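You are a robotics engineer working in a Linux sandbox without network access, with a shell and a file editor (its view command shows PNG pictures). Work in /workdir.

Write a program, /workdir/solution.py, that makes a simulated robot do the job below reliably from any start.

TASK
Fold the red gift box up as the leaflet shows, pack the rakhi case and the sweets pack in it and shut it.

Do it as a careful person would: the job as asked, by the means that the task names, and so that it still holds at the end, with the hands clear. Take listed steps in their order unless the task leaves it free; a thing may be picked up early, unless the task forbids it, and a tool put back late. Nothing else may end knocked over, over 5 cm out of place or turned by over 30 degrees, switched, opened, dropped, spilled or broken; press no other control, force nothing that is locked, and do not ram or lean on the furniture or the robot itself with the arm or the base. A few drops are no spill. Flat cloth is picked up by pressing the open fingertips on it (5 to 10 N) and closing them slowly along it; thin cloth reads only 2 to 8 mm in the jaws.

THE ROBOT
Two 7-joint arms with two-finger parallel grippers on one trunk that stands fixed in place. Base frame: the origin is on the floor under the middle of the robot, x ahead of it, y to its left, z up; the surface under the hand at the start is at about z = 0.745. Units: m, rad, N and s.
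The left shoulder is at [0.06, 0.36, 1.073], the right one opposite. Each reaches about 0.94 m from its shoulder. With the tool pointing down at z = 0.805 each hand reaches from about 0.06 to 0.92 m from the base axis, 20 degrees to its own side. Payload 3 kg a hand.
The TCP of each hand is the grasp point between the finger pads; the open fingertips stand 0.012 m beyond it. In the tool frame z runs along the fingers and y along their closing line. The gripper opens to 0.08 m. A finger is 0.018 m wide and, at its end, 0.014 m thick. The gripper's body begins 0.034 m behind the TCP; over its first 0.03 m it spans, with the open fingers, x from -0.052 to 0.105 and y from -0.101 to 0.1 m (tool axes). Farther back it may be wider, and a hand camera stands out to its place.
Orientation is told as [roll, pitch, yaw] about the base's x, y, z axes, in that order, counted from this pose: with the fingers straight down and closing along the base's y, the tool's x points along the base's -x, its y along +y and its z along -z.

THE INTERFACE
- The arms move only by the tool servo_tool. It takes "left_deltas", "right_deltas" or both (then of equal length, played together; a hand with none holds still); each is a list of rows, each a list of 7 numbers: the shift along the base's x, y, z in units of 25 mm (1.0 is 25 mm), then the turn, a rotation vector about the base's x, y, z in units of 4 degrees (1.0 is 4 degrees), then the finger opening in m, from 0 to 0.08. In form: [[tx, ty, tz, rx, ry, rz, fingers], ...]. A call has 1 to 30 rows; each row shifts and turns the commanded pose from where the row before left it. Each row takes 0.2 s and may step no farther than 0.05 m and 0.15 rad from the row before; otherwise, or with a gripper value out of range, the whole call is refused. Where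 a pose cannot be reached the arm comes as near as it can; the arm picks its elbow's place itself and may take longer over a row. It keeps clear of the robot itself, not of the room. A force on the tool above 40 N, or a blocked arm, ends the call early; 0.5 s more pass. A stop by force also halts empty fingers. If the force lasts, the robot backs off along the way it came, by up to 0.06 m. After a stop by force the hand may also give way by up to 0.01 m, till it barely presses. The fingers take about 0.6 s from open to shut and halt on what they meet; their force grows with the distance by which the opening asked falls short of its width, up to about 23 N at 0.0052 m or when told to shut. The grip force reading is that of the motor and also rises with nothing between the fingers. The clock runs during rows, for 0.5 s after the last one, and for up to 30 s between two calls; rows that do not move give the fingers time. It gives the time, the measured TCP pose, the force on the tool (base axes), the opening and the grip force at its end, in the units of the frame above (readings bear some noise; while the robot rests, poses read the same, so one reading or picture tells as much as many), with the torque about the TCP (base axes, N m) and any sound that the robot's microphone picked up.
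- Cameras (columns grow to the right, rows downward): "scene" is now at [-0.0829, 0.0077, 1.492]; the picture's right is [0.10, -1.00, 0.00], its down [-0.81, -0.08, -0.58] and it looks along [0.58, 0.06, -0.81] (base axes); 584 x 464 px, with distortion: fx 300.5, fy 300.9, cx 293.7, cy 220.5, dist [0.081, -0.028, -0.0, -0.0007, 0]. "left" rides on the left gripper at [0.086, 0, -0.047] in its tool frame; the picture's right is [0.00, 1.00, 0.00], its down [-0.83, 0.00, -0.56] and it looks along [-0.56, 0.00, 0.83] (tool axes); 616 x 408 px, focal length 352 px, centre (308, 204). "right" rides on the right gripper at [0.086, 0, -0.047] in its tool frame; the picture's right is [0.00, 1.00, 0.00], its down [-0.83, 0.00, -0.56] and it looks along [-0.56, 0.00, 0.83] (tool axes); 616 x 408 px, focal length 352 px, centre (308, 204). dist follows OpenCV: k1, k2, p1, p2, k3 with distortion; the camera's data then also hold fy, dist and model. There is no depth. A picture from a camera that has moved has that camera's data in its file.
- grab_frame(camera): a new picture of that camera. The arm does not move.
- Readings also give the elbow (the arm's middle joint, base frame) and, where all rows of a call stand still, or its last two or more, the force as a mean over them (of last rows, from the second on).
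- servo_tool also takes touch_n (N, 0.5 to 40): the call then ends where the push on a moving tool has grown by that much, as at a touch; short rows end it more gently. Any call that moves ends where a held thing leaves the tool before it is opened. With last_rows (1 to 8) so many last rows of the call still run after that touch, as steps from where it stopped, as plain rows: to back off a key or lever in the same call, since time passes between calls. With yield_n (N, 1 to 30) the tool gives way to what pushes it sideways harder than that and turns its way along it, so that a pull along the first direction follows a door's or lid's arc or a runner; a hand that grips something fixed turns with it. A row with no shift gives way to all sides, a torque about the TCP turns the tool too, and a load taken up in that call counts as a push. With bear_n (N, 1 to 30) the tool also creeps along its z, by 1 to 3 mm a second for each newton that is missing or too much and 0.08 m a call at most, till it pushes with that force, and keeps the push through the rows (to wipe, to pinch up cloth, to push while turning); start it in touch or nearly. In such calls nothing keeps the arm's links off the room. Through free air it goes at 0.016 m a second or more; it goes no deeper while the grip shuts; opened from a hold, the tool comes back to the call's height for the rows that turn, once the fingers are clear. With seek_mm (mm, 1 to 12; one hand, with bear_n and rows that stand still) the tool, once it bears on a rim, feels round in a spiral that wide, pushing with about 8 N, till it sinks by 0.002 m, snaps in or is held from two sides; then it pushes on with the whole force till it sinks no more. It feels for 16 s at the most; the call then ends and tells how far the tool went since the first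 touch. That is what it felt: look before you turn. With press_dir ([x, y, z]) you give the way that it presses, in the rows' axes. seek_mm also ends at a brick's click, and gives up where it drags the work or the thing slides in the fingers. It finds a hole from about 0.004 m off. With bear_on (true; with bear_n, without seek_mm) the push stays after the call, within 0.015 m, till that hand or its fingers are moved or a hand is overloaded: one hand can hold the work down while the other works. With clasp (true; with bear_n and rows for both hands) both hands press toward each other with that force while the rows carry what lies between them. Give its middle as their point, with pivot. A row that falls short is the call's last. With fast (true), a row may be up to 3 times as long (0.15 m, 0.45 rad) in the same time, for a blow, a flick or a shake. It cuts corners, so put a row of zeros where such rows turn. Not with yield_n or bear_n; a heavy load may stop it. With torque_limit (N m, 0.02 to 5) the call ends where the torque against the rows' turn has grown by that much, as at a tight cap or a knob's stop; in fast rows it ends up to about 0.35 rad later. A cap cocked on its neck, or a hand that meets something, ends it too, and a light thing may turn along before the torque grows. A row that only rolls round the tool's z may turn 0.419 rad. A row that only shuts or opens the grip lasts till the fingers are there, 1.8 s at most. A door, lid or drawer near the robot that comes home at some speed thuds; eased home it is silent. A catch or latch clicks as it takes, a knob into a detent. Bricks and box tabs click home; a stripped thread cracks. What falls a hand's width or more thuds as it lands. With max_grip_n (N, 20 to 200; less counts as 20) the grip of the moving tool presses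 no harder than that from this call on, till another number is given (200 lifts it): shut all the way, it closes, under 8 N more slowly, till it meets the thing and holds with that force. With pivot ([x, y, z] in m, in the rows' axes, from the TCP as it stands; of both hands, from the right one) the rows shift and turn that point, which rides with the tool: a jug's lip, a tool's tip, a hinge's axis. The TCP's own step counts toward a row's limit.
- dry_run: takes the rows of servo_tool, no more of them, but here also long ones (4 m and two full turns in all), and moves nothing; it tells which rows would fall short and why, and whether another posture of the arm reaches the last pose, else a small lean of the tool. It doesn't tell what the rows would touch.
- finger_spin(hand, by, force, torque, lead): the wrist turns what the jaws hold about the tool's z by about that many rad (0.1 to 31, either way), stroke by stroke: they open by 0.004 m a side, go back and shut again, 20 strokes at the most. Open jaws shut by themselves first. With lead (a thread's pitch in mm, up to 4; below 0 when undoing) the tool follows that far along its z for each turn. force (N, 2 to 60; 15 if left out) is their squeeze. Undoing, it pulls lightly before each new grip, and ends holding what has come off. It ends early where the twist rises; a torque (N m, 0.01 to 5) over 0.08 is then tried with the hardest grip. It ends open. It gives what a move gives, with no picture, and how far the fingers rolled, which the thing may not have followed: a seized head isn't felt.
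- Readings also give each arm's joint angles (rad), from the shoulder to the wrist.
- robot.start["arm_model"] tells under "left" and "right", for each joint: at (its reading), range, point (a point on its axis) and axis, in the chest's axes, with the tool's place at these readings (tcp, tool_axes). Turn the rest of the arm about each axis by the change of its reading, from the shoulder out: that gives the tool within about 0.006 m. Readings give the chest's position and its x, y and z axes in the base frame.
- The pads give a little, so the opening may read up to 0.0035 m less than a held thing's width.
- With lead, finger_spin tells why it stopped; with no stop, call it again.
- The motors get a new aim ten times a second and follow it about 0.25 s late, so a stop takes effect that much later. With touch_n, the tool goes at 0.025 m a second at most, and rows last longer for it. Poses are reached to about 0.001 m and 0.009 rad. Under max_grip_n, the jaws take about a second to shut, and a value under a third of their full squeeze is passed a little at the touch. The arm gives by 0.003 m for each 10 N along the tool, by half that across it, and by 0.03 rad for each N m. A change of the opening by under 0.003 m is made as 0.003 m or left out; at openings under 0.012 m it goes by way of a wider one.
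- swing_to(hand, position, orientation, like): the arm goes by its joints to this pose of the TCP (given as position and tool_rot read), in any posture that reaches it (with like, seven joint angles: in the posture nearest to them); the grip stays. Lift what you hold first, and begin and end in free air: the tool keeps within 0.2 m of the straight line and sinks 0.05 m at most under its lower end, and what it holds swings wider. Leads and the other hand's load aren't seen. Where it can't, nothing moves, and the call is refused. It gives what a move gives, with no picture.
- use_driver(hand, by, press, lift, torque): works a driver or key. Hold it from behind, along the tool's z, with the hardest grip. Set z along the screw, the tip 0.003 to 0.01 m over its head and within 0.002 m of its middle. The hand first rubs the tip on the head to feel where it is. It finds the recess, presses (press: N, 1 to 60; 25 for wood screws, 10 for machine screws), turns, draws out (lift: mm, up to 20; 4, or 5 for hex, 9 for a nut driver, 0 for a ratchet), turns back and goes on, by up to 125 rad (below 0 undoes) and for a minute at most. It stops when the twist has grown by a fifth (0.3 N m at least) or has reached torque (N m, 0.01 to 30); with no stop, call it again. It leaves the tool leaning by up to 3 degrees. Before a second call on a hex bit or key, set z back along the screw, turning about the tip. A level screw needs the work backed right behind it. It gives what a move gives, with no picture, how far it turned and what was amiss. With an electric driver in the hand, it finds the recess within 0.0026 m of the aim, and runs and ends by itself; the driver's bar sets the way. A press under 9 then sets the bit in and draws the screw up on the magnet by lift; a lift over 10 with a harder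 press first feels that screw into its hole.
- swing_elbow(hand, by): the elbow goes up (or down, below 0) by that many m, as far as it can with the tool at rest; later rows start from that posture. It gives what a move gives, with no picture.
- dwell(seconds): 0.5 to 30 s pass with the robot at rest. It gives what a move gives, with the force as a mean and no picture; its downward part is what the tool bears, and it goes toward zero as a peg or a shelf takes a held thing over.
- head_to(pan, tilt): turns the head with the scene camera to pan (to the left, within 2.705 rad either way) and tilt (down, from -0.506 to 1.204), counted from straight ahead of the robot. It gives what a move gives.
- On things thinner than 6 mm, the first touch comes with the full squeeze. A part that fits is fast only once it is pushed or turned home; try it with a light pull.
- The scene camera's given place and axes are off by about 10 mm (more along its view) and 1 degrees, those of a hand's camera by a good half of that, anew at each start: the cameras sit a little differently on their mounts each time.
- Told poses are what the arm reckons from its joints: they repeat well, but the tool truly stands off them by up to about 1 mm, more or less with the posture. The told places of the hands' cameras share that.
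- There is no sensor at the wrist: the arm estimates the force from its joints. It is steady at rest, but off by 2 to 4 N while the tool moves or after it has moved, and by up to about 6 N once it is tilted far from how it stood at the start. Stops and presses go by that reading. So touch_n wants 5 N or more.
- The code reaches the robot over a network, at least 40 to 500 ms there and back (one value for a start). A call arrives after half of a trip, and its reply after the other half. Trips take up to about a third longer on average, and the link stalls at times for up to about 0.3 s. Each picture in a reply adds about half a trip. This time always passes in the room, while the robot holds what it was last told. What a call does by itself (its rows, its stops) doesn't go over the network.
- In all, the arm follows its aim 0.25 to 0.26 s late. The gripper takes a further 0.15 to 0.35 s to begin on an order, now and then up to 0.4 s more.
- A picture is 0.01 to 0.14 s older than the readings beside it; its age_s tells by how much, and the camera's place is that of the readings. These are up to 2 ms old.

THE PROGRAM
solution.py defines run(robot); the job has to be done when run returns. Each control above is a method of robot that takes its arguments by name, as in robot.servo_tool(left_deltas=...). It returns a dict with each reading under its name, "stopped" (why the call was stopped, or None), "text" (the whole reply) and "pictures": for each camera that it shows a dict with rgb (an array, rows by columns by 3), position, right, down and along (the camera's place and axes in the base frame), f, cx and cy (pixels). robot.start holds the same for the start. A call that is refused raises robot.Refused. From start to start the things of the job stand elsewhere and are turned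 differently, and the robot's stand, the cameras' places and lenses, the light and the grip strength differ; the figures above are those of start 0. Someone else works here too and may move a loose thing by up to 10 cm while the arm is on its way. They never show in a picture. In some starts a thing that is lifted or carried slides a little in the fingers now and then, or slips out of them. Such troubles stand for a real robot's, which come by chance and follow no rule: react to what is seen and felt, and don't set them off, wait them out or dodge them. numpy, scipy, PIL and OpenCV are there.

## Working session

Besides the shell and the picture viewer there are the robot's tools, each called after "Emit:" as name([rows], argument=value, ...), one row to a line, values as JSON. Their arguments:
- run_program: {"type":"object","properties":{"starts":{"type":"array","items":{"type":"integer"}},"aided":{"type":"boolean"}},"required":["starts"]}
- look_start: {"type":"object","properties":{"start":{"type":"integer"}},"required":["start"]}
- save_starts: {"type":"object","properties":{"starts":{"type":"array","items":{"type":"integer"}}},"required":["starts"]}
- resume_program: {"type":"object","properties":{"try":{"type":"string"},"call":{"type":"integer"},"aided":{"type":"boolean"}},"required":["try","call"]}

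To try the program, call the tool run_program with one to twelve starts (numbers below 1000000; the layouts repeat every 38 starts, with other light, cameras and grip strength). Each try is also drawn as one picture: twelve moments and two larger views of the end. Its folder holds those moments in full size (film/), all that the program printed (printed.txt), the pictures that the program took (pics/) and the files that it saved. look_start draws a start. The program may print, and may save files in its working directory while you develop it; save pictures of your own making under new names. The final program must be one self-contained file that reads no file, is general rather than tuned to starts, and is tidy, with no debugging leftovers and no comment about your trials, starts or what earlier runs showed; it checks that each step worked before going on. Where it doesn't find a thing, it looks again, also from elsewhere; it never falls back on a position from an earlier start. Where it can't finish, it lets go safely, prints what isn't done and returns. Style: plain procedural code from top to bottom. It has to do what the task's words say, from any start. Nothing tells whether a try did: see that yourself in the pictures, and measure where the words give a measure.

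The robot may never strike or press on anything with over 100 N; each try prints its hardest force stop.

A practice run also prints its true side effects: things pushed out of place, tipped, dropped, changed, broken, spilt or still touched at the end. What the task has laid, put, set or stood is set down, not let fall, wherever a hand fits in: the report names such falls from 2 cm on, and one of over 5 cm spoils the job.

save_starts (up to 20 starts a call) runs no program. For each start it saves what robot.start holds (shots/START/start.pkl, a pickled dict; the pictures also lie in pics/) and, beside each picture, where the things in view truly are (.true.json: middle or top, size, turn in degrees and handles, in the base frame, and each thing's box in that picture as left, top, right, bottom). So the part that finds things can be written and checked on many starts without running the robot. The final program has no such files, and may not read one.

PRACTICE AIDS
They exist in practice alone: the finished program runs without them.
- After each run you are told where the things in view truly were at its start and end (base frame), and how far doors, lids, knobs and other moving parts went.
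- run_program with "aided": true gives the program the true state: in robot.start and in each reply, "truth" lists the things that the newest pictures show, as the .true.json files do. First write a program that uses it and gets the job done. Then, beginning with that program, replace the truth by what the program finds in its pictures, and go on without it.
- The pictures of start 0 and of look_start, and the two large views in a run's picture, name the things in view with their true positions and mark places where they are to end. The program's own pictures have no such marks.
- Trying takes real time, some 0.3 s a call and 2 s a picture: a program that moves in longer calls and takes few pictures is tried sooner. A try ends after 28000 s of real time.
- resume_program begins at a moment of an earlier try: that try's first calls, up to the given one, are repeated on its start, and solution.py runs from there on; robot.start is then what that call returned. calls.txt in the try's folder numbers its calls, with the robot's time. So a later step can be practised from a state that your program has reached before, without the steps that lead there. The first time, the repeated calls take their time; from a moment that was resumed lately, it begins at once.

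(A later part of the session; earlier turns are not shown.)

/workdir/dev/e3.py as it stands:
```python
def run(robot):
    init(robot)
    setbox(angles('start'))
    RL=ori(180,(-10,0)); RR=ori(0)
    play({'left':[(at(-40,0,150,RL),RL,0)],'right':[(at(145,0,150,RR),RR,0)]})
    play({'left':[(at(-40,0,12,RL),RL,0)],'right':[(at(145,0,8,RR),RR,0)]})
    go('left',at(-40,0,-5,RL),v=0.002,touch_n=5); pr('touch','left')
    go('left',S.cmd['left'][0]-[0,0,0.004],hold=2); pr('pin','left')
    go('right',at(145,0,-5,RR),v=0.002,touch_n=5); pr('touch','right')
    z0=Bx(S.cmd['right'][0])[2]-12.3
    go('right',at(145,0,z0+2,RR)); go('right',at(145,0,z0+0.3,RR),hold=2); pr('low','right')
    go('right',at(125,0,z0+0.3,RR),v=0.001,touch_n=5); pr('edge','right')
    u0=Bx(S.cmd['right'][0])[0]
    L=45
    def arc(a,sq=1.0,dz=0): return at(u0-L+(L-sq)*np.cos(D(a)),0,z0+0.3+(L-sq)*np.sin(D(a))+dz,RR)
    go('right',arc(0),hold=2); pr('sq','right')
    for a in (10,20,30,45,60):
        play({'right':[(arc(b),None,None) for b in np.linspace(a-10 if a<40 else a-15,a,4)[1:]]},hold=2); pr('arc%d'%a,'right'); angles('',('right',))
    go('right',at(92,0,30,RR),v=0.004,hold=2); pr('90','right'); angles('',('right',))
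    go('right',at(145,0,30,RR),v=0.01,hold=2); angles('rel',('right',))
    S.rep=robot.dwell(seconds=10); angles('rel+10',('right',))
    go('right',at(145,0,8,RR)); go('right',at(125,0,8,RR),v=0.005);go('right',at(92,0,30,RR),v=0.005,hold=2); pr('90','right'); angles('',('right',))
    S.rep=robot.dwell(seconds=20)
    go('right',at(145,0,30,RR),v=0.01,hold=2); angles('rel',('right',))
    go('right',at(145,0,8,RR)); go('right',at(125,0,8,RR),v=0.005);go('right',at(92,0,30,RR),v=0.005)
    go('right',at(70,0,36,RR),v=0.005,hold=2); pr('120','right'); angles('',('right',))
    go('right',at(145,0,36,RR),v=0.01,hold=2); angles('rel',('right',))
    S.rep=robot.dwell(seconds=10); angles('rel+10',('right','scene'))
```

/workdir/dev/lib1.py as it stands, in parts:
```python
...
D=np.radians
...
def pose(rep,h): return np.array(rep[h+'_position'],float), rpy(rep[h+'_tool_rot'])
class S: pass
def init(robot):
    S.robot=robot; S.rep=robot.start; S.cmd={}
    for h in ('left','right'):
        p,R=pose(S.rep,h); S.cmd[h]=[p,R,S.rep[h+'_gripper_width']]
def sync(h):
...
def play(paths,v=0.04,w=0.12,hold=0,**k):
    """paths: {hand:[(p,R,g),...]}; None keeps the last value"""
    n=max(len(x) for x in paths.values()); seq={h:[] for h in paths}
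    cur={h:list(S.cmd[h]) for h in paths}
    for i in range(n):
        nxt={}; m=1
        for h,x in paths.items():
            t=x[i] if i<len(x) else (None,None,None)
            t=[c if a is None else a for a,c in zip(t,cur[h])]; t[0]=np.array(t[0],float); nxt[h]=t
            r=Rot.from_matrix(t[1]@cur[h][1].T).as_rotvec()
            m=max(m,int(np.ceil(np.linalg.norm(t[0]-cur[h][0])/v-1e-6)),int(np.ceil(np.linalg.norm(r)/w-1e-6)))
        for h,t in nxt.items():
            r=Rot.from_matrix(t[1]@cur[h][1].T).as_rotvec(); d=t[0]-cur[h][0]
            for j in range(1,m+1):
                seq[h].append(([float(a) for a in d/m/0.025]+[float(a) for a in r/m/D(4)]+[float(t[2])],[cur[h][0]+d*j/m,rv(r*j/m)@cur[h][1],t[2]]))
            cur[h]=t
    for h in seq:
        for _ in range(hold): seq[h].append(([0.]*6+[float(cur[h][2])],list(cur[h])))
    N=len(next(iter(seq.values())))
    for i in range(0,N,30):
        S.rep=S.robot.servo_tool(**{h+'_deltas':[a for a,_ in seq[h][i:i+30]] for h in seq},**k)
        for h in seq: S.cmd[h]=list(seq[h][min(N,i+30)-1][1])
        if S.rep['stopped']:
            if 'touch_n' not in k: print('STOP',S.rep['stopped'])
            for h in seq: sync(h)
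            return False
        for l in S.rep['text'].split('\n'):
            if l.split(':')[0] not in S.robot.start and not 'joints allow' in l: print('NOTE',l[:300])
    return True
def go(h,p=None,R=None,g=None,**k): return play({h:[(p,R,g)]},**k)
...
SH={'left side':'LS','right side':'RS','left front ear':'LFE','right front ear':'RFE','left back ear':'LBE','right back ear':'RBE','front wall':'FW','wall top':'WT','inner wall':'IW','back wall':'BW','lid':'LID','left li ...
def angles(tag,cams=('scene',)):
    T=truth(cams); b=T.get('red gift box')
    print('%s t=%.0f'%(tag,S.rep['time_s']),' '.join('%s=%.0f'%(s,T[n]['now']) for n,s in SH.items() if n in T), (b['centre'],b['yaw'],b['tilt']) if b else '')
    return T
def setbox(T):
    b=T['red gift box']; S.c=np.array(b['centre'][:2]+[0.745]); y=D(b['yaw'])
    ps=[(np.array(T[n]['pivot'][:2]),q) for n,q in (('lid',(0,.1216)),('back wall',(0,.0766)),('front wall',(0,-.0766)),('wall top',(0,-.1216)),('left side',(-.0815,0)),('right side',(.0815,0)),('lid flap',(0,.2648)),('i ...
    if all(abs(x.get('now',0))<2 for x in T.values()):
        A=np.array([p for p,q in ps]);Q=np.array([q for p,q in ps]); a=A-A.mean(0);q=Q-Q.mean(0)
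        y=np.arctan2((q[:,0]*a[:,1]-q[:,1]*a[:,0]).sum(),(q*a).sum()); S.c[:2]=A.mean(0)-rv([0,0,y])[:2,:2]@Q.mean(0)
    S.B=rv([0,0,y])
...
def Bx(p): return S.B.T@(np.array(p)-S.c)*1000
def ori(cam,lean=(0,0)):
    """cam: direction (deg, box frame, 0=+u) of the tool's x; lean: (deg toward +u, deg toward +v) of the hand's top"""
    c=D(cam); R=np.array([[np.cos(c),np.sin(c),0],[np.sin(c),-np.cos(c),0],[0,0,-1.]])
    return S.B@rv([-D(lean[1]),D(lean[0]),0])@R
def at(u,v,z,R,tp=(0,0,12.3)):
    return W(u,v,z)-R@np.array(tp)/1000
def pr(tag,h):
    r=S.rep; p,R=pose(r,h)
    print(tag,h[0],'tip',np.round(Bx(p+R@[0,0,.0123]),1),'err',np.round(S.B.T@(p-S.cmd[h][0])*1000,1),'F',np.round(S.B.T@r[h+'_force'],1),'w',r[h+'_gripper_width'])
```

Emit:
run_program(starts=[14], aided=true)

```text
start 14: the program ran to its end; ended at 90 s after 43 calls; force stops 0; side effects: post box is still touched; picture: runs/005_start14/film.png
truly, at the start (base frame, m): red gift box middle [0.475, -0.02, 0.746], turned -89.0 degrees; rakhi case middle [0.553, 0.188, 0.754], turned -168.0 degrees; red gift box inside top [0.477, -0.02, 0.748], turned -89.0 degrees; sweets pack middle [0.553, -0.249, 0.754], turned 146.0 degrees; red gift box right back ear middle [0.576, -0.123, 0.746], turned to 0.0 degrees (shut 90.0, open 0.0); red gift box right side middle [0.477, -0.125, 0.746], turned to 0.0 degrees (shut 90.0, open 0.0); red gift box right lid wing middle [0.673, -0.111, 0.746], turned to 0.0 degrees (shut 90.0, open 0.0); red gift box right front ear middle [0.375, -0.126, 0.746], turned to -0.0 degrees (shut 90.0, open 0.0); red gift box back wall middle [0.575, -0.019, 0.746], turned to -0.0 degrees (shut 90.0, open 0.0); orange t-shirt middle [0.721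, 0.405, 0.777], its own corners (two of the hem, then the upper outer ends) [[0.642, 0.4, 0.746], [0.714, 0.408, 0.746], [0.77, 0.306, 0.746], [0.666, 0.482, 0.746]], the middle of its top edge [0.805, 0.382, 0.75], 20% lying open; red gift box left back ear middle [0.572, 0.085, 0.746], turned to 0.0 degrees (shut 90.0, open 0.0); red gift box left lid wing middle [0.67, 0.077, 0.746], turned to 0.0 degrees (shut 90.0, open 0.0); red gift box lid middle [0.669, -0.017, 0.746], turned to 0.0 degrees (shut 90.0, open 0.0); red gift box left side middle [0.474, 0.084, 0.746], turned to 0.0 degrees (shut 90.0, open 0.0); red gift box front wall middle [0.376, -0.022, 0.746], turned to -0.0 degrees (shut 90.0, open 0.0); red gift box wall top middle [0.35, -0.023, 0.746], turned to -0.0 degrees (shut 90.0, open 0.0)
truly, at the end (base frame, m): red gift box middle [0.478, -0.01, 0.746], turned -90.0 degrees; rakhi case middle [0.553, 0.188, 0.754], turned -168.0 degrees; red gift box inside top [0.479, -0.01, 0.748], turned -90.0 degrees; sweets pack middle [0.553, -0.249, 0.754], turned 146.0 degrees; red gift box right side middle [0.478, -0.114, 0.747], turned to 0.2 degrees (shut 90.0, open 0.0); red gift box left side middle [0.477, 0.094, 0.747], turned to 0.0 degrees (shut 90.0, open 0.0); red gift box front wall middle [0.378, -0.01, 0.747], turned to 0.0 degrees (shut 90.0, open 0.0); red gift box back wall middle [0.577, -0.01, 0.746], turned to -0.0 degrees (shut 90.0, open 0.0); red gift box right back ear middle [0.576, -0.114, 0.747], turned to 0.0 degrees (shut 90.0, open 0.0); red gift box left front ear middle [0.376, 0.094, 0.747], turned to 0.0 degrees (shut 90.0, open 0.0); red gift box right front ear middle [0.376, -0.114, 0.747], turned to 0.0 degrees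 (shut 90.0, open 0.0); red gift box left back ear middle [0.576, 0.094, 0.747], turned to 0.0 degrees (shut 90.0, open 0.0); red gift box wall top middle [0.352, -0.01, 0.747], turned to -0.0 degrees (shut 90.0, open 0.0); red gift box inner wall middle [0.327, -0.01, 0.747], turned to -0.0 degrees (shut 90.0, open 0.0); red gift box lid middle [0.671, -0.01, 0.746], turned to 0.0 degrees (shut 90.0, open 0.0); red gift box left lid wing middle [0.673, 0.085, 0.747], turned to 0.0 degrees (shut 90.0, open 0.0)
truly, parts that move: red gift box right back ear turns from 90 (shut) to 0 (open) degrees: 0 at the start, 0 to 0 on the way, 0 at the end; red gift box right side turns from 90 (shut) to 0 (open) degrees: 0 at the start, 0 to 0.2 on the way, 0.2 at the end; red gift box right lid wing turns from 90 (shut) to 0 (open) degrees: 0 at the start, 0 to 0 on the way, 0 at the end; red gift box right front ear turns from 90 (shut) to 0 (open) degrees: -0 at the start, -0 to -0 on the way, 0 at the end; red gift box back wall turns from 90 (shut) to 0 (open) degrees: -0 at the start, -0 to -0 on the way, -0 at the end; red gift box left back ear turns from 90 (shut) to 0 (open) degrees: 0 at the start, 0 to 0 on the way, 0 at the end; red gift box left lid wing turns from 90 (shut) to 0 (open) degrees: 0 at the start, 0 to 0 on the way, 0 at the end; red gift box lid turns from 90 (shut) to 0 (open) degrees: 0 at the start, 0 to 0 on the way, 0 at the end
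0 FW=0 WT=-0 IW=-0 BW=0 LID=-0 RW=0 ([0.477, -0.009, 0.746], -90.0, 0)
NOTE left_mean force: [0.1, -0.81, 0.58]
NOTE right_mean force: [-0.12, -0.16, -1.47]
arc30 r tip [118.    0.4  22.1] err [-0.1  0.4 -0.1] F [ 0.2 -0.2 -1.6] w 0.0
 t=23 LS=0 RS=0 LFE=0 RFE=0 LBE=0 RBE=0 FW=0 WT=-0 IW=-0 BW=-0 LID=0 RW=0 ([0.477, -0.009, 0.746], -90.0, 0)
NOTE left_mean force: [0.18, -0.87, 0.5]
NOTE right_mean force: [1.48, -1.85, -1.78]
arc45 r tip [111.2   0.8  31. ] err [ 0.1  0.8 -0.3] F [ 2.   1.4 -1.8] w 0.0
 t=24 LS=0 RS=0 LFE=0 RFE=0 LBE=0 RBE=0 FW=0 WT=-0 IW=-0 BW=-0 LID=0 RW=0 ([0.477, -0.009, 0.746], -90.0, 0)
NOTE left_mean force: [0.18, -1.05, 0.45]
NOTE right_mean force: [2.15, -0.48, -3.18]
arc60 r tip [102.3   0.5  38.1] err [ 0.3  0.5 -0.2] F [ 0.4  2.4 -3.2] w 0.0
 t=26 LS=0 RS=0 LFE=0 RFE=0 LBE=0 RBE=0 FW=0 WT=-0 IW=-0 BW=-0 LID=-0 RW=0 ([0.477, -0.009, 0.746], -90.0, 0)
NOTE left_mean force: [-0.02, -0.88, 0.62]
NOTE right_mean force: [-0.19, 0.1, -1.07]
90 r tip [92.3  0.9 30.4] err [0.3 0.9 0.4] F [-0.  -0.1 -1. ] w 0.0
 t=28 LS=0 RS=0 LFE=0 RFE=0 LBE=0 RBE=0 FW=0 WT=-0 IW=-0 BW=-0 LID=0 RW=0 ([0.477, -0.009, 0.746], -90.0, 0)
NOTE left_mean force: [0.15, -0.78, 0.52]
NOTE right_mean force: [1.13, 0.66, -1.25]
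rel t=30 LS=0 RS=0 LFE=0 RFE=0 LBE=0 RBE=0 FW=0 WT=-0 IW=-0 BW=-0 LID=0 RW=0 ([0.477, -0.009, 0.746], -90.0, 0)
rel+10 t=41 LS=0 RS=0 LFE=0 RFE=0 LBE=0 RBE=0 FW=0 WT=-0 IW=-0 BW=-0 LID=0 RW=0 ([0.477, -0.009, 0.746], -90.0, 0)
NOTE left_mean force: [-0.21, -0.97, 0.71]
NOTE right_mean force: [-0.3, 0.44, -0.77]
90 r tip [92.2  0.6 30.5] err [0.2 0.6 0.5] F [-0.6 -0.4 -0.9] w 0.0
 t=46 LS=0 RS=0 LFE=0 RFE=0 LBE=0 RBE=0 FW=0 WT=-0 IW=-0 BW=-0 LID=0 RW=0 ([0.477, -0.01, 0.746], -90.0, 0)
NOTE left_mean force: [-0.17, -0.82, 0.67]
NOTE right_mean force: [0.04, -0.26, -2.1]
rel t=69 LS=0 RS=0 LFE=0 RFE=0 LBE=0 RBE=0 FW=0 WT=-0 IW=-0 BW=0 LID=-0 RW=0 ([0.477, -0.01, 0.746], -90.0, 0)
NOTE left_mean force: [0.17, -0.05, 0.71]
NOTE right_mean force: [1.55, 0.27, -2.68]
120 r tip [70.1  0.8 36.9] err [0.1 0.8 0.9] F [-0.4  1.9 -2.7] w 0.0
 t=76 LS=0 RS=0 LFE=0 RFE=0 LBE=0 RBE=0 FW=0 WT=-0 IW=-0 BW=-0 LID=0 RW=0 ([0.477, -0.01, 0.746], -90.0, 0)
NOTE left_mean force: [-0.05, -0.01, 0.85]
NOTE right_mean force: [0.5, -0.58, -1.96]
rel t=78 LS=0 RS=0 LFE=0 RFE=0 LBE=0 RBE=0 FW=0 WT=-0 IW=-0 BW=0 LID=-0 LW=0 ([0.477, -0.01, 0.746], -90.0, 0)
rel+10 t=89 LS=0 RS=0 LFE=0 RFE=0 LBE=0 RBE=0 FW=0 WT=-0 IW=-0 BW=-0 LID=0 LW=0 ([0.478, -0.01, 0.746], -90.0, 0)
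```

```bash
cd /workdir; grep -v NOTE runs/005_start14/printed.txt | head -14 | cut -c1-150
```

```text
start t=0 LS=0 RS=0 RFE=-0 LBE=0 RBE=0 FW=-0 WT=-0 BW=-0 LID=0 LW=0 RW=0 ([0.475, -0.02, 0.746], -89.0, 0)
touch l tip [-39.8   0.3   4.6] err [0. 0. 0.] F [ 0.3 -1.   1.5] w 0.0
pin l tip [-39.8   0.3   4.4] err [0.  0.  3.8] F [-0.6 -0.8  9.4] w 0.0
touch r tip [ 1.456e+02  4.000e-01 -1.000e-01] err [0. 0. 0.] F [ 1.1  1.4 -1.8] w 0.0
low r tip [145.4  -0.6   0. ] err [ 0.4 -0.6 -0.2] F [-0.1  1.2 -1.1] w 0.0
edge r tip [125.2   0.2   0.6] err [0.2 0.2 0.4] F [-0.4  0.9  0.4] w 0.0
sq r tip [124.4   0.2   0.9] err [0.4 0.2 0.7] F [0.  0.8 0.9] w 0.0
arc10 r tip [123.8   0.2   7.9] err [0.5 0.2 0.1] F [-1.1  0.6 -2.1] w 0.0
 t=19 LS=0 RS=0 LFE=0 RFE=0 LBE=0 RBE=0 FW=0 WT=-0 IW=-0 BW=-0 LID=0 RW=0 ([0.477, -0.009, 0.746], -90.0, 0)
arc20 r tip [121.5   0.5  15.5] err [0.1 0.5 0.3] F [ 0.2 -0.7 -2.6] w 0.0
 t=21 LS=0 RS=0 LFE=0 RFE=0 LBE=0 RBE=0 FW=0 WT=-0 IW=-0 BW=0 LID=-0 RW=0 ([0.477, -0.009, 0.746], -90.0, 0)
arc30 r tip [118.    0.4  22.1] err [-0.1  0.4 -0.1] F [ 0.2 -0.2 -1.6] w 0.0
 t=23 LS=0 RS=0 LFE=0 RFE=0 LBE=0 RBE=0 FW=0 WT=-0 IW=-0 BW=-0 LID=0 RW=0 ([0.477, -0.009, 0.746], -90.0, 0)
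arc45 r tip [111.2   0.8  31. ] err [ 0.1  0.8 -0.3] F [ 2.   1.4 -1.8] w 0.0
```

View /workdir/runs/005_start14/film.png

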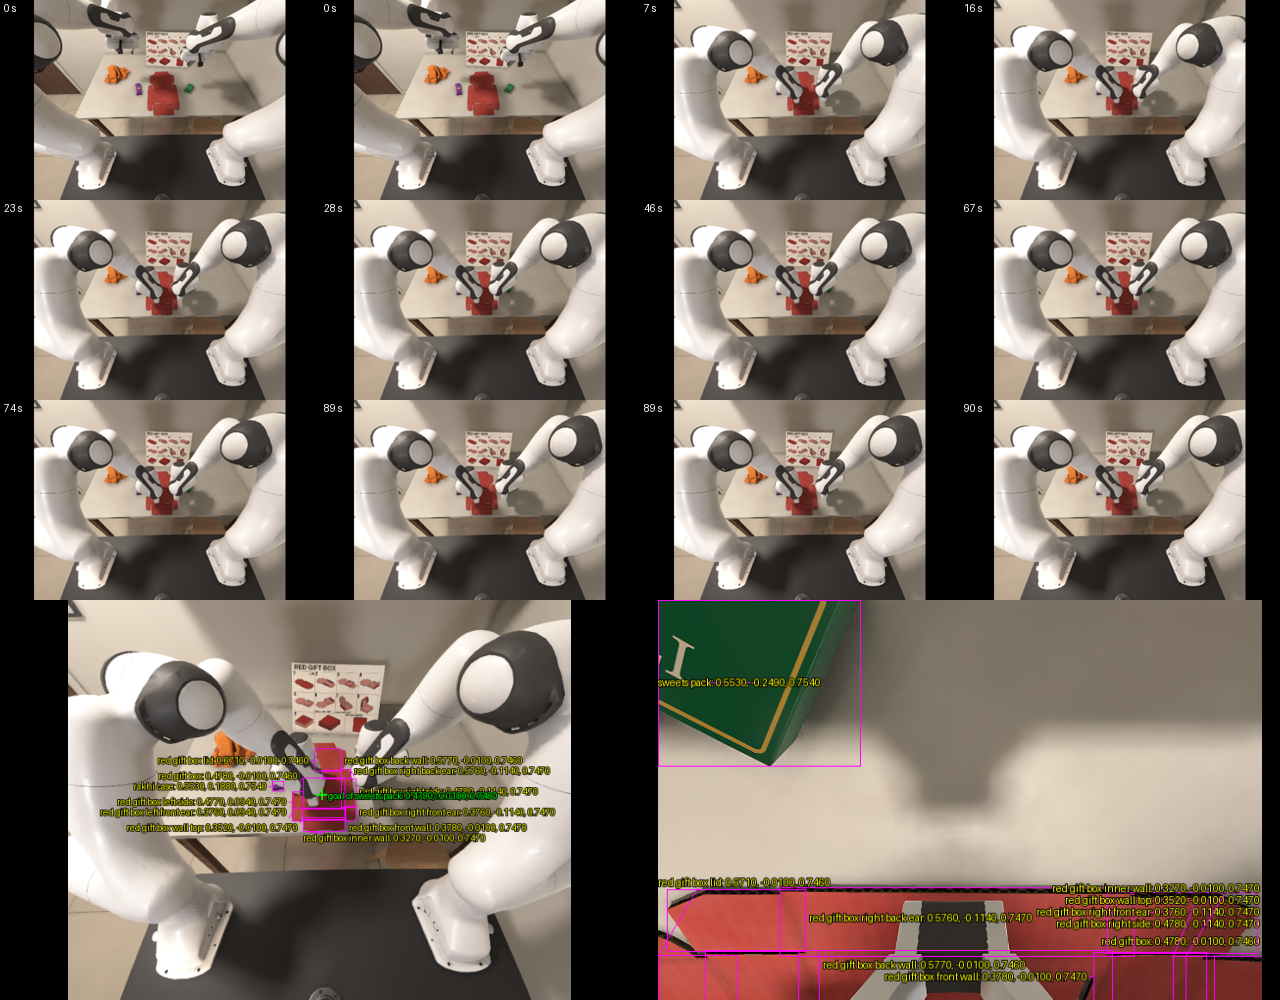

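```bash
cd /workdir/dev && sed -i "s/ and not 'joints allow' in l/ and not 'joints allow' in l and not 'mean' in l/" lib1.py && python3 - <<'EOF'
s=open('e3.py').read()
s=s.replace("""    go('left',S.cmd['left'][0]-[0,0,0.004],hold=2); pr('pin','left')
    go('right',at(145,0,-5,RR),v=0.002,touch_n=5); pr('touch','right')
""","""    go('left',S.cmd['left'][0]-[0,0,0.004],hold=2); pr('pin','left')
    go('right',at(145,0,6,RR),hold=2); pr('pin after plain right move','left')
    go('left',hold=4,bear_n=15,bear_on=True); pr('pin bear','left')
    go('right',at(145,0,-5,RR),v=0.002,touch_n=5); pr('touch','right'); pr('pin','left')
""").replace("pr('edge','right')","pr('edge','right'); pr('pin','left')")
open('e3.py','w').write(s)
EOF
cat lib1.py e3.py > ../solution.py
```

```text
(no output)
```

Emit:
run_program(starts=[14], aided=true)

```text
start 14: the program ran to its end; ended at 91 s after 45 calls; force stops 0; side effects: post box is still touched; picture: runs/006_start14/film.png
truly, at the start (base frame, m): red gift box middle [0.475, -0.02, 0.746], turned -89.0 degrees; rakhi case middle [0.553, 0.188, 0.754], turned -168.0 degrees; red gift box inside top [0.477, -0.02, 0.748], turned -89.0 degrees; sweets pack middle [0.553, -0.249, 0.754], turned 146.0 degrees; red gift box right back ear middle [0.576, -0.123, 0.746], turned to 0.0 degrees (shut 90.0, open 0.0); red gift box right side middle [0.477, -0.125, 0.746], turned to 0.0 degrees (shut 90.0, open 0.0); red gift box right lid wing middle [0.673, -0.111, 0.746], turned to 0.0 degrees (shut 90.0, open 0.0); red gift box right front ear middle [0.375, -0.126, 0.746], turned to -0.0 degrees (shut 90.0, open 0.0); red gift box back wall middle [0.575, -0.019, 0.746], turned to -0.0 degrees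 (shut 90.0, open 0.0); orange t-shirt middle [0.721, 0.405, 0.777], its own corners (two of the hem, then the upper outer ends) [[0.642, 0.4, 0.746], [0.714, 0.408, 0.746], [0.77, 0.306, 0.746], [0.666, 0.482, 0.746]], the middle of its top edge [0.805, 0.382, 0.75], 20% lying open; red gift box left back ear middle [0.572, 0.085, 0.746], turned to 0.0 degrees (shut 90.0, open 0.0); red gift box left lid wing middle [0.67, 0.077, 0.746], turned to 0.0 degrees (shut 90.0, open 0.0); red gift box lid middle [0.669, -0.017, 0.746], turned to 0.0 degrees (shut 90.0, open 0.0); red gift box left side middle [0.474, 0.084, 0.746], turned to 0.0 degrees (shut 90.0, open 0.0); red gift box front wall middle [0.376, -0.022, 0.746], turned to -0.0 degrees (shut 90.0, open 0.0); red gift box wall top middle [0.35, -0.023, 0.746], turned to -0.0 degrees (shut 90.0, open 0.0)
truly, at the end (base frame, m): red gift box middle [0.476, -0.022, 0.746], turned -89.0 degrees; rakhi case middle [0.553, 0.188, 0.754], turned -168.0 degrees; red gift box inside top [0.478, -0.022, 0.748], turned -89.0 degrees; sweets pack middle [0.553, -0.249, 0.754], turned 146.0 degrees; red gift box right side middle [0.477, -0.126, 0.747], turned to 1.3 degrees (shut 90.0, open 0.0); red gift box left side middle [0.475, 0.083, 0.746], turned to 0.0 degrees (shut 90.0, open 0.0); red gift box back wall middle [0.575, -0.02, 0.746], turned to 0.0 degrees (shut 90.0, open 0.0); red gift box front wall middle [0.377, -0.023, 0.747], turned to 0.0 degrees (shut 90.0, open 0.0); red gift box right back ear middle [0.576, -0.124, 0.747], turned to 0.0 degrees (shut 90.0, open 0.0); red gift box left back ear middle [0.573, 0.084, 0.746], turned to 0.0 degrees (shut 90.0, open 0.0); red gift box right front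 ear middle [0.376, -0.127, 0.747], turned to 0.0 degrees (shut 90.0, open 0.0); red gift box left front ear middle [0.373, 0.081, 0.747], turned to -0.0 degrees (shut 90.0, open 0.0); red gift box wall top middle [0.351, -0.023, 0.747], turned to -0.0 degrees (shut 90.0, open 0.0); red gift box inner wall middle [0.325, -0.024, 0.747], turned to -0.0 degrees (shut 90.0, open 0.0); red gift box lid middle [0.669, -0.019, 0.747], turned to -0.0 degrees (shut 90.0, open 0.0); red gift box left lid wing middle [0.671, 0.075, 0.746], turned to 0.0 degrees (shut 90.0, open 0.0)
truly, parts that move: red gift box right back ear turns from 90 (shut) to 0 (open) degrees: 0 at the start, 0 to 0 on the way, 0 at the end; red gift box right side turns from 90 (shut) to 0 (open) degrees: 0 at the start, 0 to 1.3 on the way, 1.3 at the end; red gift box right lid wing turns from 90 (shut) to 0 (open) degrees: 0 at the start, 0 to 0 on the way, -0 at the end; red gift box right front ear turns from 90 (shut) to 0 (open) degrees: -0 at the start, -0 to -0 on the way, 0 at the end; red gift box back wall turns from 90 (shut) to 0 (open) degrees: -0 at the start, -0 to -0 on the way, 0 at the end; red gift box left back ear turns from 90 (shut) to 0 (open) degrees: 0 at the start, 0 to 0 on the way, 0 at the end; red gift box left lid wing turns from 90 (shut) to 0 (open) degrees: 0 at the start, 0 to 0 on the way, 0 at the end; red gift box lid turns from 90 (shut) to 0 (open) degrees: 0 at the start, 0 to 0 on the way, -0 at the end
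 ] w 0.0
 t=20 LS=0 RS=1 LFE=0 RFE=0 LBE=0 RBE=0 FW=0 WT=-0 IW=-0 BW=0 LID=-0 RW=-0 ([0.475, -0.021, 0.746], -89.0, 0)
NOTE left_still pressing with: 15
arc20 r tip [131.4   0.9  15.3] err [-0.2  0.9 -0.2] F [ 0.8 -0.  -1.7] w 0.0
 t=22 LS=0 RS=1 LFE=0 RFE=0 LBE=0 RBE=0 FW=0 WT=-0 IW=-0 BW=0 LID=-0 RW=-0 ([0.475, -0.021, 0.746], -89.0, 0)
NOTE left_still pressing with: 15
arc30 r tip [128.3   0.4  22.7] err [-0.1  0.4  0.2] F [ 1.5  0.1 -2.2] w 0.0
 t=24 LS=0 RS=1 LFE=0 RFE=0 LBE=0 RBE=0 FW=0 WT=-0 IW=-0 BW=0 LID=-0 RW=-0 ([0.476, -0.021, 0.746], -89.0, 0)
NOTE left_still pressing with: 15
arc45 r tip [121.1   1.   31.7] err [-0.3  1.   0.1] F [ 0.2  0.8 -1.7] w 0.0
 t=26 LS=0 RS=1 LFE=0 RFE=0 LBE=0 RBE=0 FW=0 WT=-0 IW=-0 BW=0 LID=-0 RW=-0 ([0.476, -0.021, 0.746], -89.0, 0)
NOTE left_still pressing with: 15
arc60 r tip [112.6   0.6  38.5] err [ 0.3  0.6 -0.1] F [ 0.3  0.9 -1.8] w 0.0
 t=27 LS=0 RS=1 LFE=0 RFE=0 LBE=0 RBE=0 FW=0 WT=-0 IW=-0 BW=0 LID=-0 RW=-0 ([0.476, -0.021, 0.746], -89.0, 0)
NOTE left_still pressing with: 15
90 r tip [91.7  0.4 29.8] err [-0.3  0.4 -0.2] F [ 0.4  0.7 -3.2] w 0.0
 t=30 LS=0 RS=1 LFE=0 RFE=0 LBE=0 RBE=0 FW=0 WT=-0 IW=-0 BW=0 LID=-0 RW=-0 ([0.476, -0.021, 0.746], -89.0, 0)
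NOTE left_still pressing with: 15
rel t=32 LS=0 RS=1 LFE=0 RFE=0 LBE=0 RBE=0 FW=0 WT=-0 IW=-0 BW=0 LID=-0 LW=0 ([0.476, -0.021, 0.746], -89.0, 0)
rel+10 t=43 LS=0 RS=1 LFE=-0 RFE=0 LBE=0 RBE=0 FW=0 WT=-0 IW=-0 BW=0 LID=-0 LW=0 ([0.476, -0.021, 0.746], -89.0, 0)
NOTE left_still pressing with: 15
NOTE left_still pressing with: 15
NOTE left_still pressing with: 15
90 r tip [92.   0.5 30.4] err [-0.   0.5  0.4] F [ 0.8  1.4 -2.6] w 0.0
 t=48 LS=0 RS=1 LFE=-0 RFE=0 LBE=0 RBE=0 FW=0 WT=-0 IW=-0 BW=0 LID=-0 RW=-0 ([0.476, -0.021, 0.746], -89.0, 0)
NOTE left_still pressing with: 15
rel t=70 LS=0 RS=1 LFE=-0 RFE=0 LBE=0 RBE=0 FW=0 WT=-0 IW=-0 BW=0 LID=-0 LW=0 ([0.476, -0.021, 0.746], -89.0, 0)
NOTE left_still pressing with: 15
NOTE left_still pressing with: 15
NOTE left_still pressing with: 15
NOTE left_still pressing with: 15
120 r tip [69.6  0.3 36.3] err [-0.4  0.3  0.3] F [ 1.   1.  -3.6] w 0.0
 t=77 LS=0 RS=1 LFE=-0 RFE=0 LBE=0 RBE=0 FW=0 WT=-0 IW=-0 BW=0 LID=-0 RW=-0 ([0.476, -0.021, 0.746], -89.0, 0)
NOTE left_still pressing with: 15
rel t=80 LS=0 RS=1 LFE=-0 RFE=0 LBE=0 RBE=0 FW=0 WT=-0 IW=-0 BW=0 LID=-0 LW=0 ([0.476, -0.021, 0.746], -89.0, 0)
rel+10 t=90 LS=0 RS=1 LFE=-0 RFE=0 LBE=0 RBE=0 FW=0 WT=-0 IW=-0 BW=0 LID=-0 LW=0 ([0.476, -0.022, 0.746], -89.0, 0)
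```

```bash
cd /workdir; cat $(ls -d runs/* | tail -1)/printed.txt | head -16 | cut -c1-250
```

```text
start t=0 LS=0 RS=0 RFE=-0 LBE=0 RBE=0 FW=-0 WT=-0 BW=-0 LID=0 LW=0 RW=0 ([0.475, -0.02, 0.746], -89.0, 0)
touch l tip [-39.8   0.3   4.6] err [0. 0. 0.] F [ 0.3 -1.   1.5] w 0.0
pin l tip [-39.8   0.3   4.4] err [0.  0.  3.8] F [-0.6 -0.8  9.4] w 0.0
pin after plain right move l tip [-39.7   0.3   4.4] err [ 0.1 -0.   3.8] F [-0.5 -0.9  9.3] w 0.0
NOTE left_still pressing with: 15
pin bear l tip [-39.7   0.3   4.3] err [ 0.1 -0.   3.7] F [-1.7 -2.5 14.4] w 0.0
touch r tip [145.4   0.    0.2] err [0. 0. 0.] F [-0.4 -0.3 -1.9] w 0.0
pin l tip [-39.7   0.4   4.3] err [0.1 0.1 3.7] F [-1.6 -2.5 14.3] w 0.0
NOTE left_still pressing with: 15
NOTE left_still pressing with: 15
low r tip [1.452e+02 1.000e-01 7.000e-01] err [0.2 0.1 0.2] F [ 0.9 -1.2 -1.2] w 0.0
edge r tip [135.3  -0.2   0.6] err [0. 0. 0.] F [ 2.4  1.2 -3.1] w 0.0
pin l tip [-39.6   0.4   4.3] err [0.2 0.1 3.7] F [-2.  -2.6 14.5] w 0.0
NOTE left_still pressing with: 15
sq r tip [1.352e+02 4.000e-01 1.000e-01] err [ 0.9  0.4 -0.4] F [ 3.2  1.3 -3.7] w 0.0
NOTE left_still pressing with: 15
```

```bash
cd /workdir/dev && python3 - <<'EOF'
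s=open('lib1.py').read()
s=s.replace("class S: pass","""class S: pass
np.set_printoptions(suppress=True,precision=1)
def print(*a):
    with open('log.txt','a') as f: f.write(' '.join(str(x) for x in a)+'\\n')""").replace("and not 'mean' in l","and not 'mean' in l and not 'still pressing' in l")
s=s.replace("def angles(tag,cams=('scene',)):","def angles(tag,cams=('scene',),only=None):").replace("if n in T), (b","if n in T and (abs(T[n]['now'])>0.5 or s==only)), (b")
s=s.replace("np.round(S.B.T@r[h+'_force'],1)","np.round(S.B.T@r.get(h+'_mean force',r[h+'_force']),1)")
open('lib1.py','w').write(s)
EOF
cat > show.sh <<'EOF'
cd /workdir; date; d=$(ls -d runs/* | tail -1); echo $d; cat $d/log.txt | cut -c1-${1:-200}
EOF
cat > e3.py <<'EOF'
def run(robot):
    init(robot)
    setbox(angles('start'))
    RL=ori(180,(-10,0)); RR=ori(0)
    play({'left':[(at(-40,0,150,RL),RL,0)],'right':[(at(145,0,150,RR),RR,0)]})
    play({'left':[(at(-40,0,12,RL),RL,0)],'right':[(at(145,0,8,RR),RR,0)]})
    go('left',at(-40,0,-5,RL),v=0.002,touch_n=5); pr('touch','left')
    go('left',hold=4,bear_n=25,bear_on=True); pr('pin bear','left')
    go('right',at(145,0,-5,RR),v=0.002,touch_n=5); pr('touch','right'); 
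    z0=Bx(S.cmd['right'][0])[2]-12.3
    go('right',at(145,0,z0+2,RR)); go('right',at(145,0,z0+0.3,RR),hold=2); pr('low','right')
    go('right',at(125,0,z0+0.3,RR),v=0.001,touch_n=5); pr('edge','right')
    u0=Bx(S.cmd['right'][0])[0]
    L=45
    def arc(a,sq=2.5,dz=0): return at(u0-L+(L-sq)*np.cos(D(a)),0,z0+0.3+(L-sq)*np.sin(D(a))+dz,RR)
    go('right',arc(0),hold=2); pr('sq','right')
    for a in (2,4,6,10,15,20):
        go('right',arc(a),v=0.002,hold=2); pr('arc%d'%a,'right'); angles('',('right',))
    go('right',at(150,0,60,RR)); angles('rel',('right',))
    # pad
    RR=ori(-90,(-8,0)); 
    go('right',at(150,0,80,RR),RR,0.05)
    tp=(0,-25*np.sign((S.B.T@RR)[0,1])*-1,12.3); print(tp)
    go('right',at(132,0,8,RR,tp))
    go('right',at(132,0,-5,RR,tp),v=0.002,touch_n=5); pr('touch','right'); 
    p0=S.cmd['right'][0].copy()
    go('right',p0+[0,0,.002]); go('right',p0+[0,0,.0003]);
    go('right',p0+[0,0,.0003]+S.B@[-.015,0,0],v=0.001,touch_n=5); pr('edge','right')
    p0=S.cmd['right'][0].copy()
    def arc(a,sq=2.5): return p0+S.B@np.array([-L+(L-sq)*np.cos(D(a)),0,(L-sq)*np.sin(D(a))])/1000
    go('right',arc(0),hold=2); pr('sq','right')
    for a in (2,4,6,10,15,20):
        go('right',arc(a),v=0.002,hold=2); pr('arc%d'%a,'right'); angles('',('right',))
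EOF
cat lib1.py e3.py > ../solution.py
```

```text
(no output)
```

Emit:
run_program(starts=[14], aided=true)

```text
start 14: the program ran to its end; ended at 45 s after 43 calls; force stops 1, the hardest at 42 N; side effects: none; picture: runs/007_start14/film.png
truly, at the start (base frame, m): red gift box middle [0.475, -0.02, 0.746], turned -89.0 degrees; rakhi case middle [0.553, 0.188, 0.754], turned -168.0 degrees; red gift box inside top [0.477, -0.02, 0.748], turned -89.0 degrees; sweets pack middle [0.553, -0.249, 0.754], turned 146.0 degrees; red gift box right back ear middle [0.576, -0.123, 0.746], turned to 0.0 degrees (shut 90.0, open 0.0); red gift box right side middle [0.477, -0.125, 0.746], turned to 0.0 degrees (shut 90.0, open 0.0); red gift box right lid wing middle [0.673, -0.111, 0.746], turned to 0.0 degrees (shut 90.0, open 0.0); red gift box right front ear middle [0.375, -0.126, 0.746], turned to -0.0 degrees (shut 90.0, open 0.0); red gift box back wall middle [0.575, -0.019, 0.746], turned to -0.0 degrees (shut 90.0, open 0.0); orange t-shirt middle [0.721, 0.405, 0.777], its own corners (two of the hem, then the upper outer ends) [[0.642, 0.4, 0.746], [0.714, 0.408, 0.746], [0.77, 0.306, 0.746], [0.666, 0.482, 0.746]], the middle of its top edge [0.805, 0.382, 0.75], 20% lying open; red gift box left back ear middle [0.572, 0.085, 0.746], turned to 0.0 degrees (shut 90.0, open 0.0); red gift box left lid wing middle [0.67, 0.077, 0.746], turned to 0.0 degrees (shut 90.0, open 0.0); red gift box lid middle [0.669, -0.017, 0.746], turned to 0.0 degrees (shut 90.0, open 0.0); red gift box left side middle [0.474, 0.084, 0.746], turned to 0.0 degrees (shut 90.0, open 0.0); red gift box front wall middle [0.376, -0.022, 0.746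], turned to -0.0 degrees (shut 90.0, open 0.0); red gift box wall top middle [0.35, -0.023, 0.746], turned to -0.0 degrees (shut 90.0, open 0.0)
truly, at the end (base frame, m): red gift box middle [0.476, -0.021, 0.747], turned -89.0 degrees; rakhi case middle [0.553, 0.188, 0.754], turned -168.0 degrees; red gift box inside top [0.478, -0.021, 0.748], turned -89.0 degrees; sweets pack middle [0.507, -0.223, 0.754], turned 146.0 degrees; red gift box right side middle [0.477, -0.125, 0.747], turned to 0.8 degrees (shut 90.0, open 0.0); red gift box left side middle [0.474, 0.083, 0.747], turned to 0.0 degrees (shut 90.0, open 0.0); red gift box right back ear middle [0.576, -0.123, 0.747], turned to 0.0 degrees (shut 90.0, open 0.0); red gift box right front ear middle [0.376, -0.126, 0.747], turned to 0.0 degrees (shut 90.0, open 0.0); red gift box back wall middle [0.575, -0.019, 0.747], turned to 0.0 degrees (shut 90.0, open 0.0); red gift box front wall middle [0.377, -0.022, 0.747], turned to 0.0 degrees (shut 90.0, open 0.0); red gift box left back ear middle [0.573, 0.084, 0.747], turned to 0.1 degrees (shut 90.0, open 0.0); red gift box left front ear middle [0.373, 0.082, 0.747], turned to 0.0 degrees (shut 90.0, open 0.0); red gift box wall top middle [0.351, -0.023, 0.747], turned to -0.0 degrees (shut 90.0, open 0.0); red gift box inner wall middle [0.325, -0.023, 0.747], turned to -0.0 degrees (shut 90.0, open 0.0); red gift box lid middle [0.669, -0.018, 0.746], turned to -0.0 degrees (shut 90.0, open 0.0); red gift box right lid wing middle [0.673, -0.112, 0.747], turned to 0.0 degrees (shut 90.0, open 0.0)
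truly, parts that move: red gift box right back ear turns from 90 (shut) to 0 (open) degrees: 0 at the start, 0 to 0 on the way, 0 at the end; red gift box right side turns from 90 (shut) to 0 (open) degrees: 0 at the start, 0 to 3.6 on the way, 0.8 at the end; red gift box right lid wing turns from 90 (shut) to 0 (open) degrees: 0 at the start, 0 to 0 on the way, 0 at the end; red gift box right front ear turns from 90 (shut) to 0 (open) degrees: -0 at the start, -0 to -0 on the way, 0 at the end; red gift box back wall turns from 90 (shut) to 0 (open) degrees: -0 at the start, -0 to -0 on the way, 0 at the end; red gift box left back ear turns from 90 (shut) to 0 (open) degrees: 0 at the start, 0 to 0.1 on the way, 0.1 at the end; red gift box left lid wing turns from 90 (shut) to 0 (open) degrees: 0 at the start, 0 to 0 on the way, 0 at the end; red gift box lid turns from 90 (shut) to 0 (open) degrees: 0 at the start, 0 to 0 on the way, -0 at the end
```

```bash
bash /workdir/dev/show.sh
```

```text
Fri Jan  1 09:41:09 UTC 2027
runs/007_start14
start t=0  ([0.475, -0.02, 0.746], -89.0, 0)
touch l tip [-39.6   0.1   4.6] err [0. 0. 0.] F [ 1.6 -0.   1.2] w 0.0
pin bear l tip [-39.1   0.6   4. ] err [ 0.6  0.4 -0.6] F [-4.5 -4.4 21. ] w 0.0
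touch r tip [145.   -0.3   0.2] err [0. 0. 0.] F [ 0.4 -0.8 -1.9] w 0.0
low r tip [145.7  -0.2   0.1] err [ 0.7 -0.2 -0.4] F [-0.9 -1.  -1.1] w 0.0
edge r tip [136.    0.1   0.5] err [0. 0. 0.] F [ 0.2  0.4 -2.6] w 0.0
sq r tip [135.9   0.5   0.1] err [ 2.3  0.5 -0.4] F [ 6.7  1.  -2.8] w 0.0
arc2 r tip [136.1   0.5   1. ] err [ 2.6  0.5 -1. ] F [ 5.2  1.1 -2.2] w 0.0
 t=18 RS=1 ([0.476, -0.021, 0.746], -89.0, 0)
arc4 r tip [136.1   0.4   2.4] err [ 2.6  0.5 -1.1] F [ 6.8  0.9 -2.2] w 0.0
 t=19 RS=3 ([0.476, -0.021, 0.746], -89.0, 0)
arc6 r tip [135.9   0.5   3.8] err [ 2.5  0.6 -1.1] F [ 6.6  0.4 -0.7] w 0.0
 t=20 RS=4 ([0.476, -0.021, 0.746], -89.0, 0)
arc10 r tip [132.8   0.5   7.6] err [-0.   0.5 -0.3] F [ 1.9 -0.2 -2.8] w 0.0
 t=22 RS=1 ([0.476, -0.021, 0.746], -89.0, 0)
arc15 r tip [131.7  -0.1  11.7] err [-0.4 -0.   0.2] F [ 1.4  0.  -2.6] w 0.0
 t=23 RS=1 ([0.476, -0.022, 0.746], -89.0, 0)
arc20 r tip [130.6   0.6  14.7] err [-0.3  0.6 -0.3] F [ 0.7  0.5 -4.5] w 0.0
 t=25 RS=1 ([0.476, -0.022, 0.746], -89.0, 0)
rel t=26 RS=1 ([0.476, -0.022, 0.746], -89.0, 0)
(0, np.float64(-25.0), 12.3)
STOP stopped in row 3 (right hand): the force on the tool passed its limit at 42 N (the readings are from after the stop) (hand on the other arm); the commanded pose is now the measured one
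touch r tip [113.    1.5  10.7] err [0. 0. 0.] F [3.5 0.5 0.6] w 0.0498
NOTE stops so far: 1, the hardest at 42 N
NOTE stops so far: 1, the hardest at 42 N
edge r tip [112.3   0.2  11.1] err [0. 0. 0.] F [ 0.7 -0.1 -0.5] w 0.0498
NOTE stops so far: 1, the hardest at 42 N
sq r tip [109.9   0.7  10.7] err [ 0.1  0.4 -0.4] F [ 3.8  0.3 -0.6] w 0.0498
NOTE stops so far: 1, the hardest at 42 N
arc2 r tip [110.2   0.2  11.2] err [ 0.4  0.  -1.4] F [ 3.6  0.3 -1.3] w 0.0498
 t=38 RS=1 ([0.476, -0.021, 0.747], -89.0, 0)
NOTE stops so far: 1, the hardest at 42 N
arc4 r tip [110.4   0.1  13.1] err [ 0.7 -0.1 -1. ] F [ 3.1  0.3 -2.3] w 0.0498
 t=39 RS=1 ([0.476, -0.021, 0.747], -89.0, 0)
NOTE stops so far: 1, the hardest at 42 N
arc6 r tip [110.5   0.7  14.6] err [ 0.9  0.5 -0.9] F [ 3.4  0.5 -2.4] w 0.0498
 t=40 RS=1 ([0.476, -0.021, 0.747], -89.0, 0)
NOTE stops so far: 1, the hardest at 42 N
arc10 r tip [109.4   0.8  18.2] err [ 0.3  0.6 -0.3] F [ 4.6 -0.3 -3. ] w 0.0498
 t=42 RS=1 ([0.476, -0.021, 0.747], -89.0, 0)
NOTE stops so far: 1, the hardest at 42 N
arc15 r tip [108.5   0.7  21.8] err [ 0.2  0.5 -0.3] F [ 4.6  0.1 -3. ] w 0.0498
 t=44 RS=1 ([0.476, -0.021, 0.747], -89.0, 0)
NOTE stops so far: 1, the hardest at 42 N
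arc20 r tip [107.8   0.7  24.9] err [ 0.6  0.5 -0.7] F [ 4.3 -0.1 -4.8] w 0.0498
 t=45 RS=1 ([0.476, -0.021, 0.747], -89.0, 0)
```

```bash
cd /workdir/dev && sed -i "s/ and not 'still pressing' in l/ and not 'still pressing' in l and not 'stops so far' in l/" lib1.py && cat > e3.py <<'EOF'
def run(robot):
    init(robot)
    setbox(angles('start'))
    RL=ori(180,(-10,0)); RR=ori(0)
    play({'left':[(at(-65,0,150,RL),RL,0)],'right':[(at(145,0,150,RR),RR,0)]})
    play({'left':[(at(-65,0,12,RL),RL,0)],'right':[(at(145,0,8,RR),RR,0)]})
    go('left',at(-65,0,-5,RL),v=0.002,touch_n=5); pr('touch','left')
    go('left',hold=4,bear_n=28,bear_on=True); pr('pin bear','left')
    go('right',at(145,0,-5,RR),v=0.002,touch_n=5); pr('touch','right'); 
    z0=Bx(S.cmd['right'][0])[2]-12.3
    go('right',at(145,0,z0+2,RR)); go('right',at(145,0,z0+0.0,RR),hold=2); pr('low','right')
    go('right',at(125,0,z0+0.0,RR),v=0.001,touch_n=5); pr('edge','right')
    u0=Bx(S.cmd['right'][0])[0]
    L=45
    def arc(a,sq=4.5,dz=0): return at(u0-L+(L-sq)*np.cos(D(a)),0,z0+0.0+(L-sq)*np.sin(D(a))+dz,RR)
    go('right',arc(0),hold=2); pr('sq','right')
    play({'right':[(arc(a),None,None) for a in (8,16,24,32)]}); pr('arc','right'); angles('',('right',))
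    play({'right':[(arc(a),None,None) for a in (40,48,56)]},hold=2); pr('arc','right'); T=angles('',('right',))
    if T['right side']['now']>30:
        go('right',at(92,0,30,RR),v=0.004,hold=2); pr('90','right'); angles('',('right',))
        go('right',at(145,0,30,RR),v=0.01,hold=2); pr('rel','right'); angles('rel',('right',))
        S.rep=robot.dwell(seconds=10); angles('rel+10',('right',))
        go('right',at(145,0,8,RR)); go('right',at(125,0,8,RR),v=0.005);go('right',at(92,0,30,RR),v=0.005,hold=2); pr('90','right'); angles('',('right',))
        S.rep=robot.dwell(seconds=20)
        go('right',at(145,0,30,RR),v=0.01,hold=2); angles('rel',('right',))
        go('right',at(145,0,8,RR)); go('right',at(125,0,8,RR),v=0.005);go('right',at(92,0,30,RR),v=0.005)
        go('right',at(70,0,34,RR),v=0.005,hold=2); pr('120','right'); angles('',('right',))
        go('right',at(145,0,34,RR),v=0.01,hold=2); angles('rel',('right',))
        S.rep=robot.dwell(seconds=10); angles('rel+10',('right','scene'))
        return
    go('right',at(160,0,60,RR)); angles('rel',('right',))
    # pad
    RR=ori(-90,(4,0)); 
    go('right',at(170,0,80,RR),RR,0.045)
    tp=(0,22.5*np.sign((S.B.T@RR)[0,1]),12.3); print(tp)
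    go('right',at(132,0,8,RR,tp))
    go('right',at(132,0,-5,RR,tp),v=0.002,touch_n=5); pr('touch','right'); 
    p0=S.cmd['right'][0].copy()
    go('right',p0+[0,0,.002]); go('right',p0);
    go('right',p0+S.B@[-.015,0,0],v=0.001,touch_n=5); pr('edge','right')
    p0=S.cmd['right'][0].copy()
    def arc(a,sq=3.5): return p0+S.B@np.array([-L+(L-sq)*np.cos(D(a)),0,(L-sq)*np.sin(D(a))])/1000
    go('right',arc(0),hold=2); pr('sq','right')
    play({'right':[(arc(a),None,None) for a in (8,16,24,32)]}); pr('arc','right'); angles('',('right',))
    play({'right':[(arc(a),None,None) for a in (40,48,56)]},hold=2); pr('arc','right'); T=angles('',('right',))
    go('right',arc(56)+S.B@[.02,0,.02]); angles('rel',('right',))
EOF
cat lib1.py e3.py > ../solution.py
```

```text
(no output)
```

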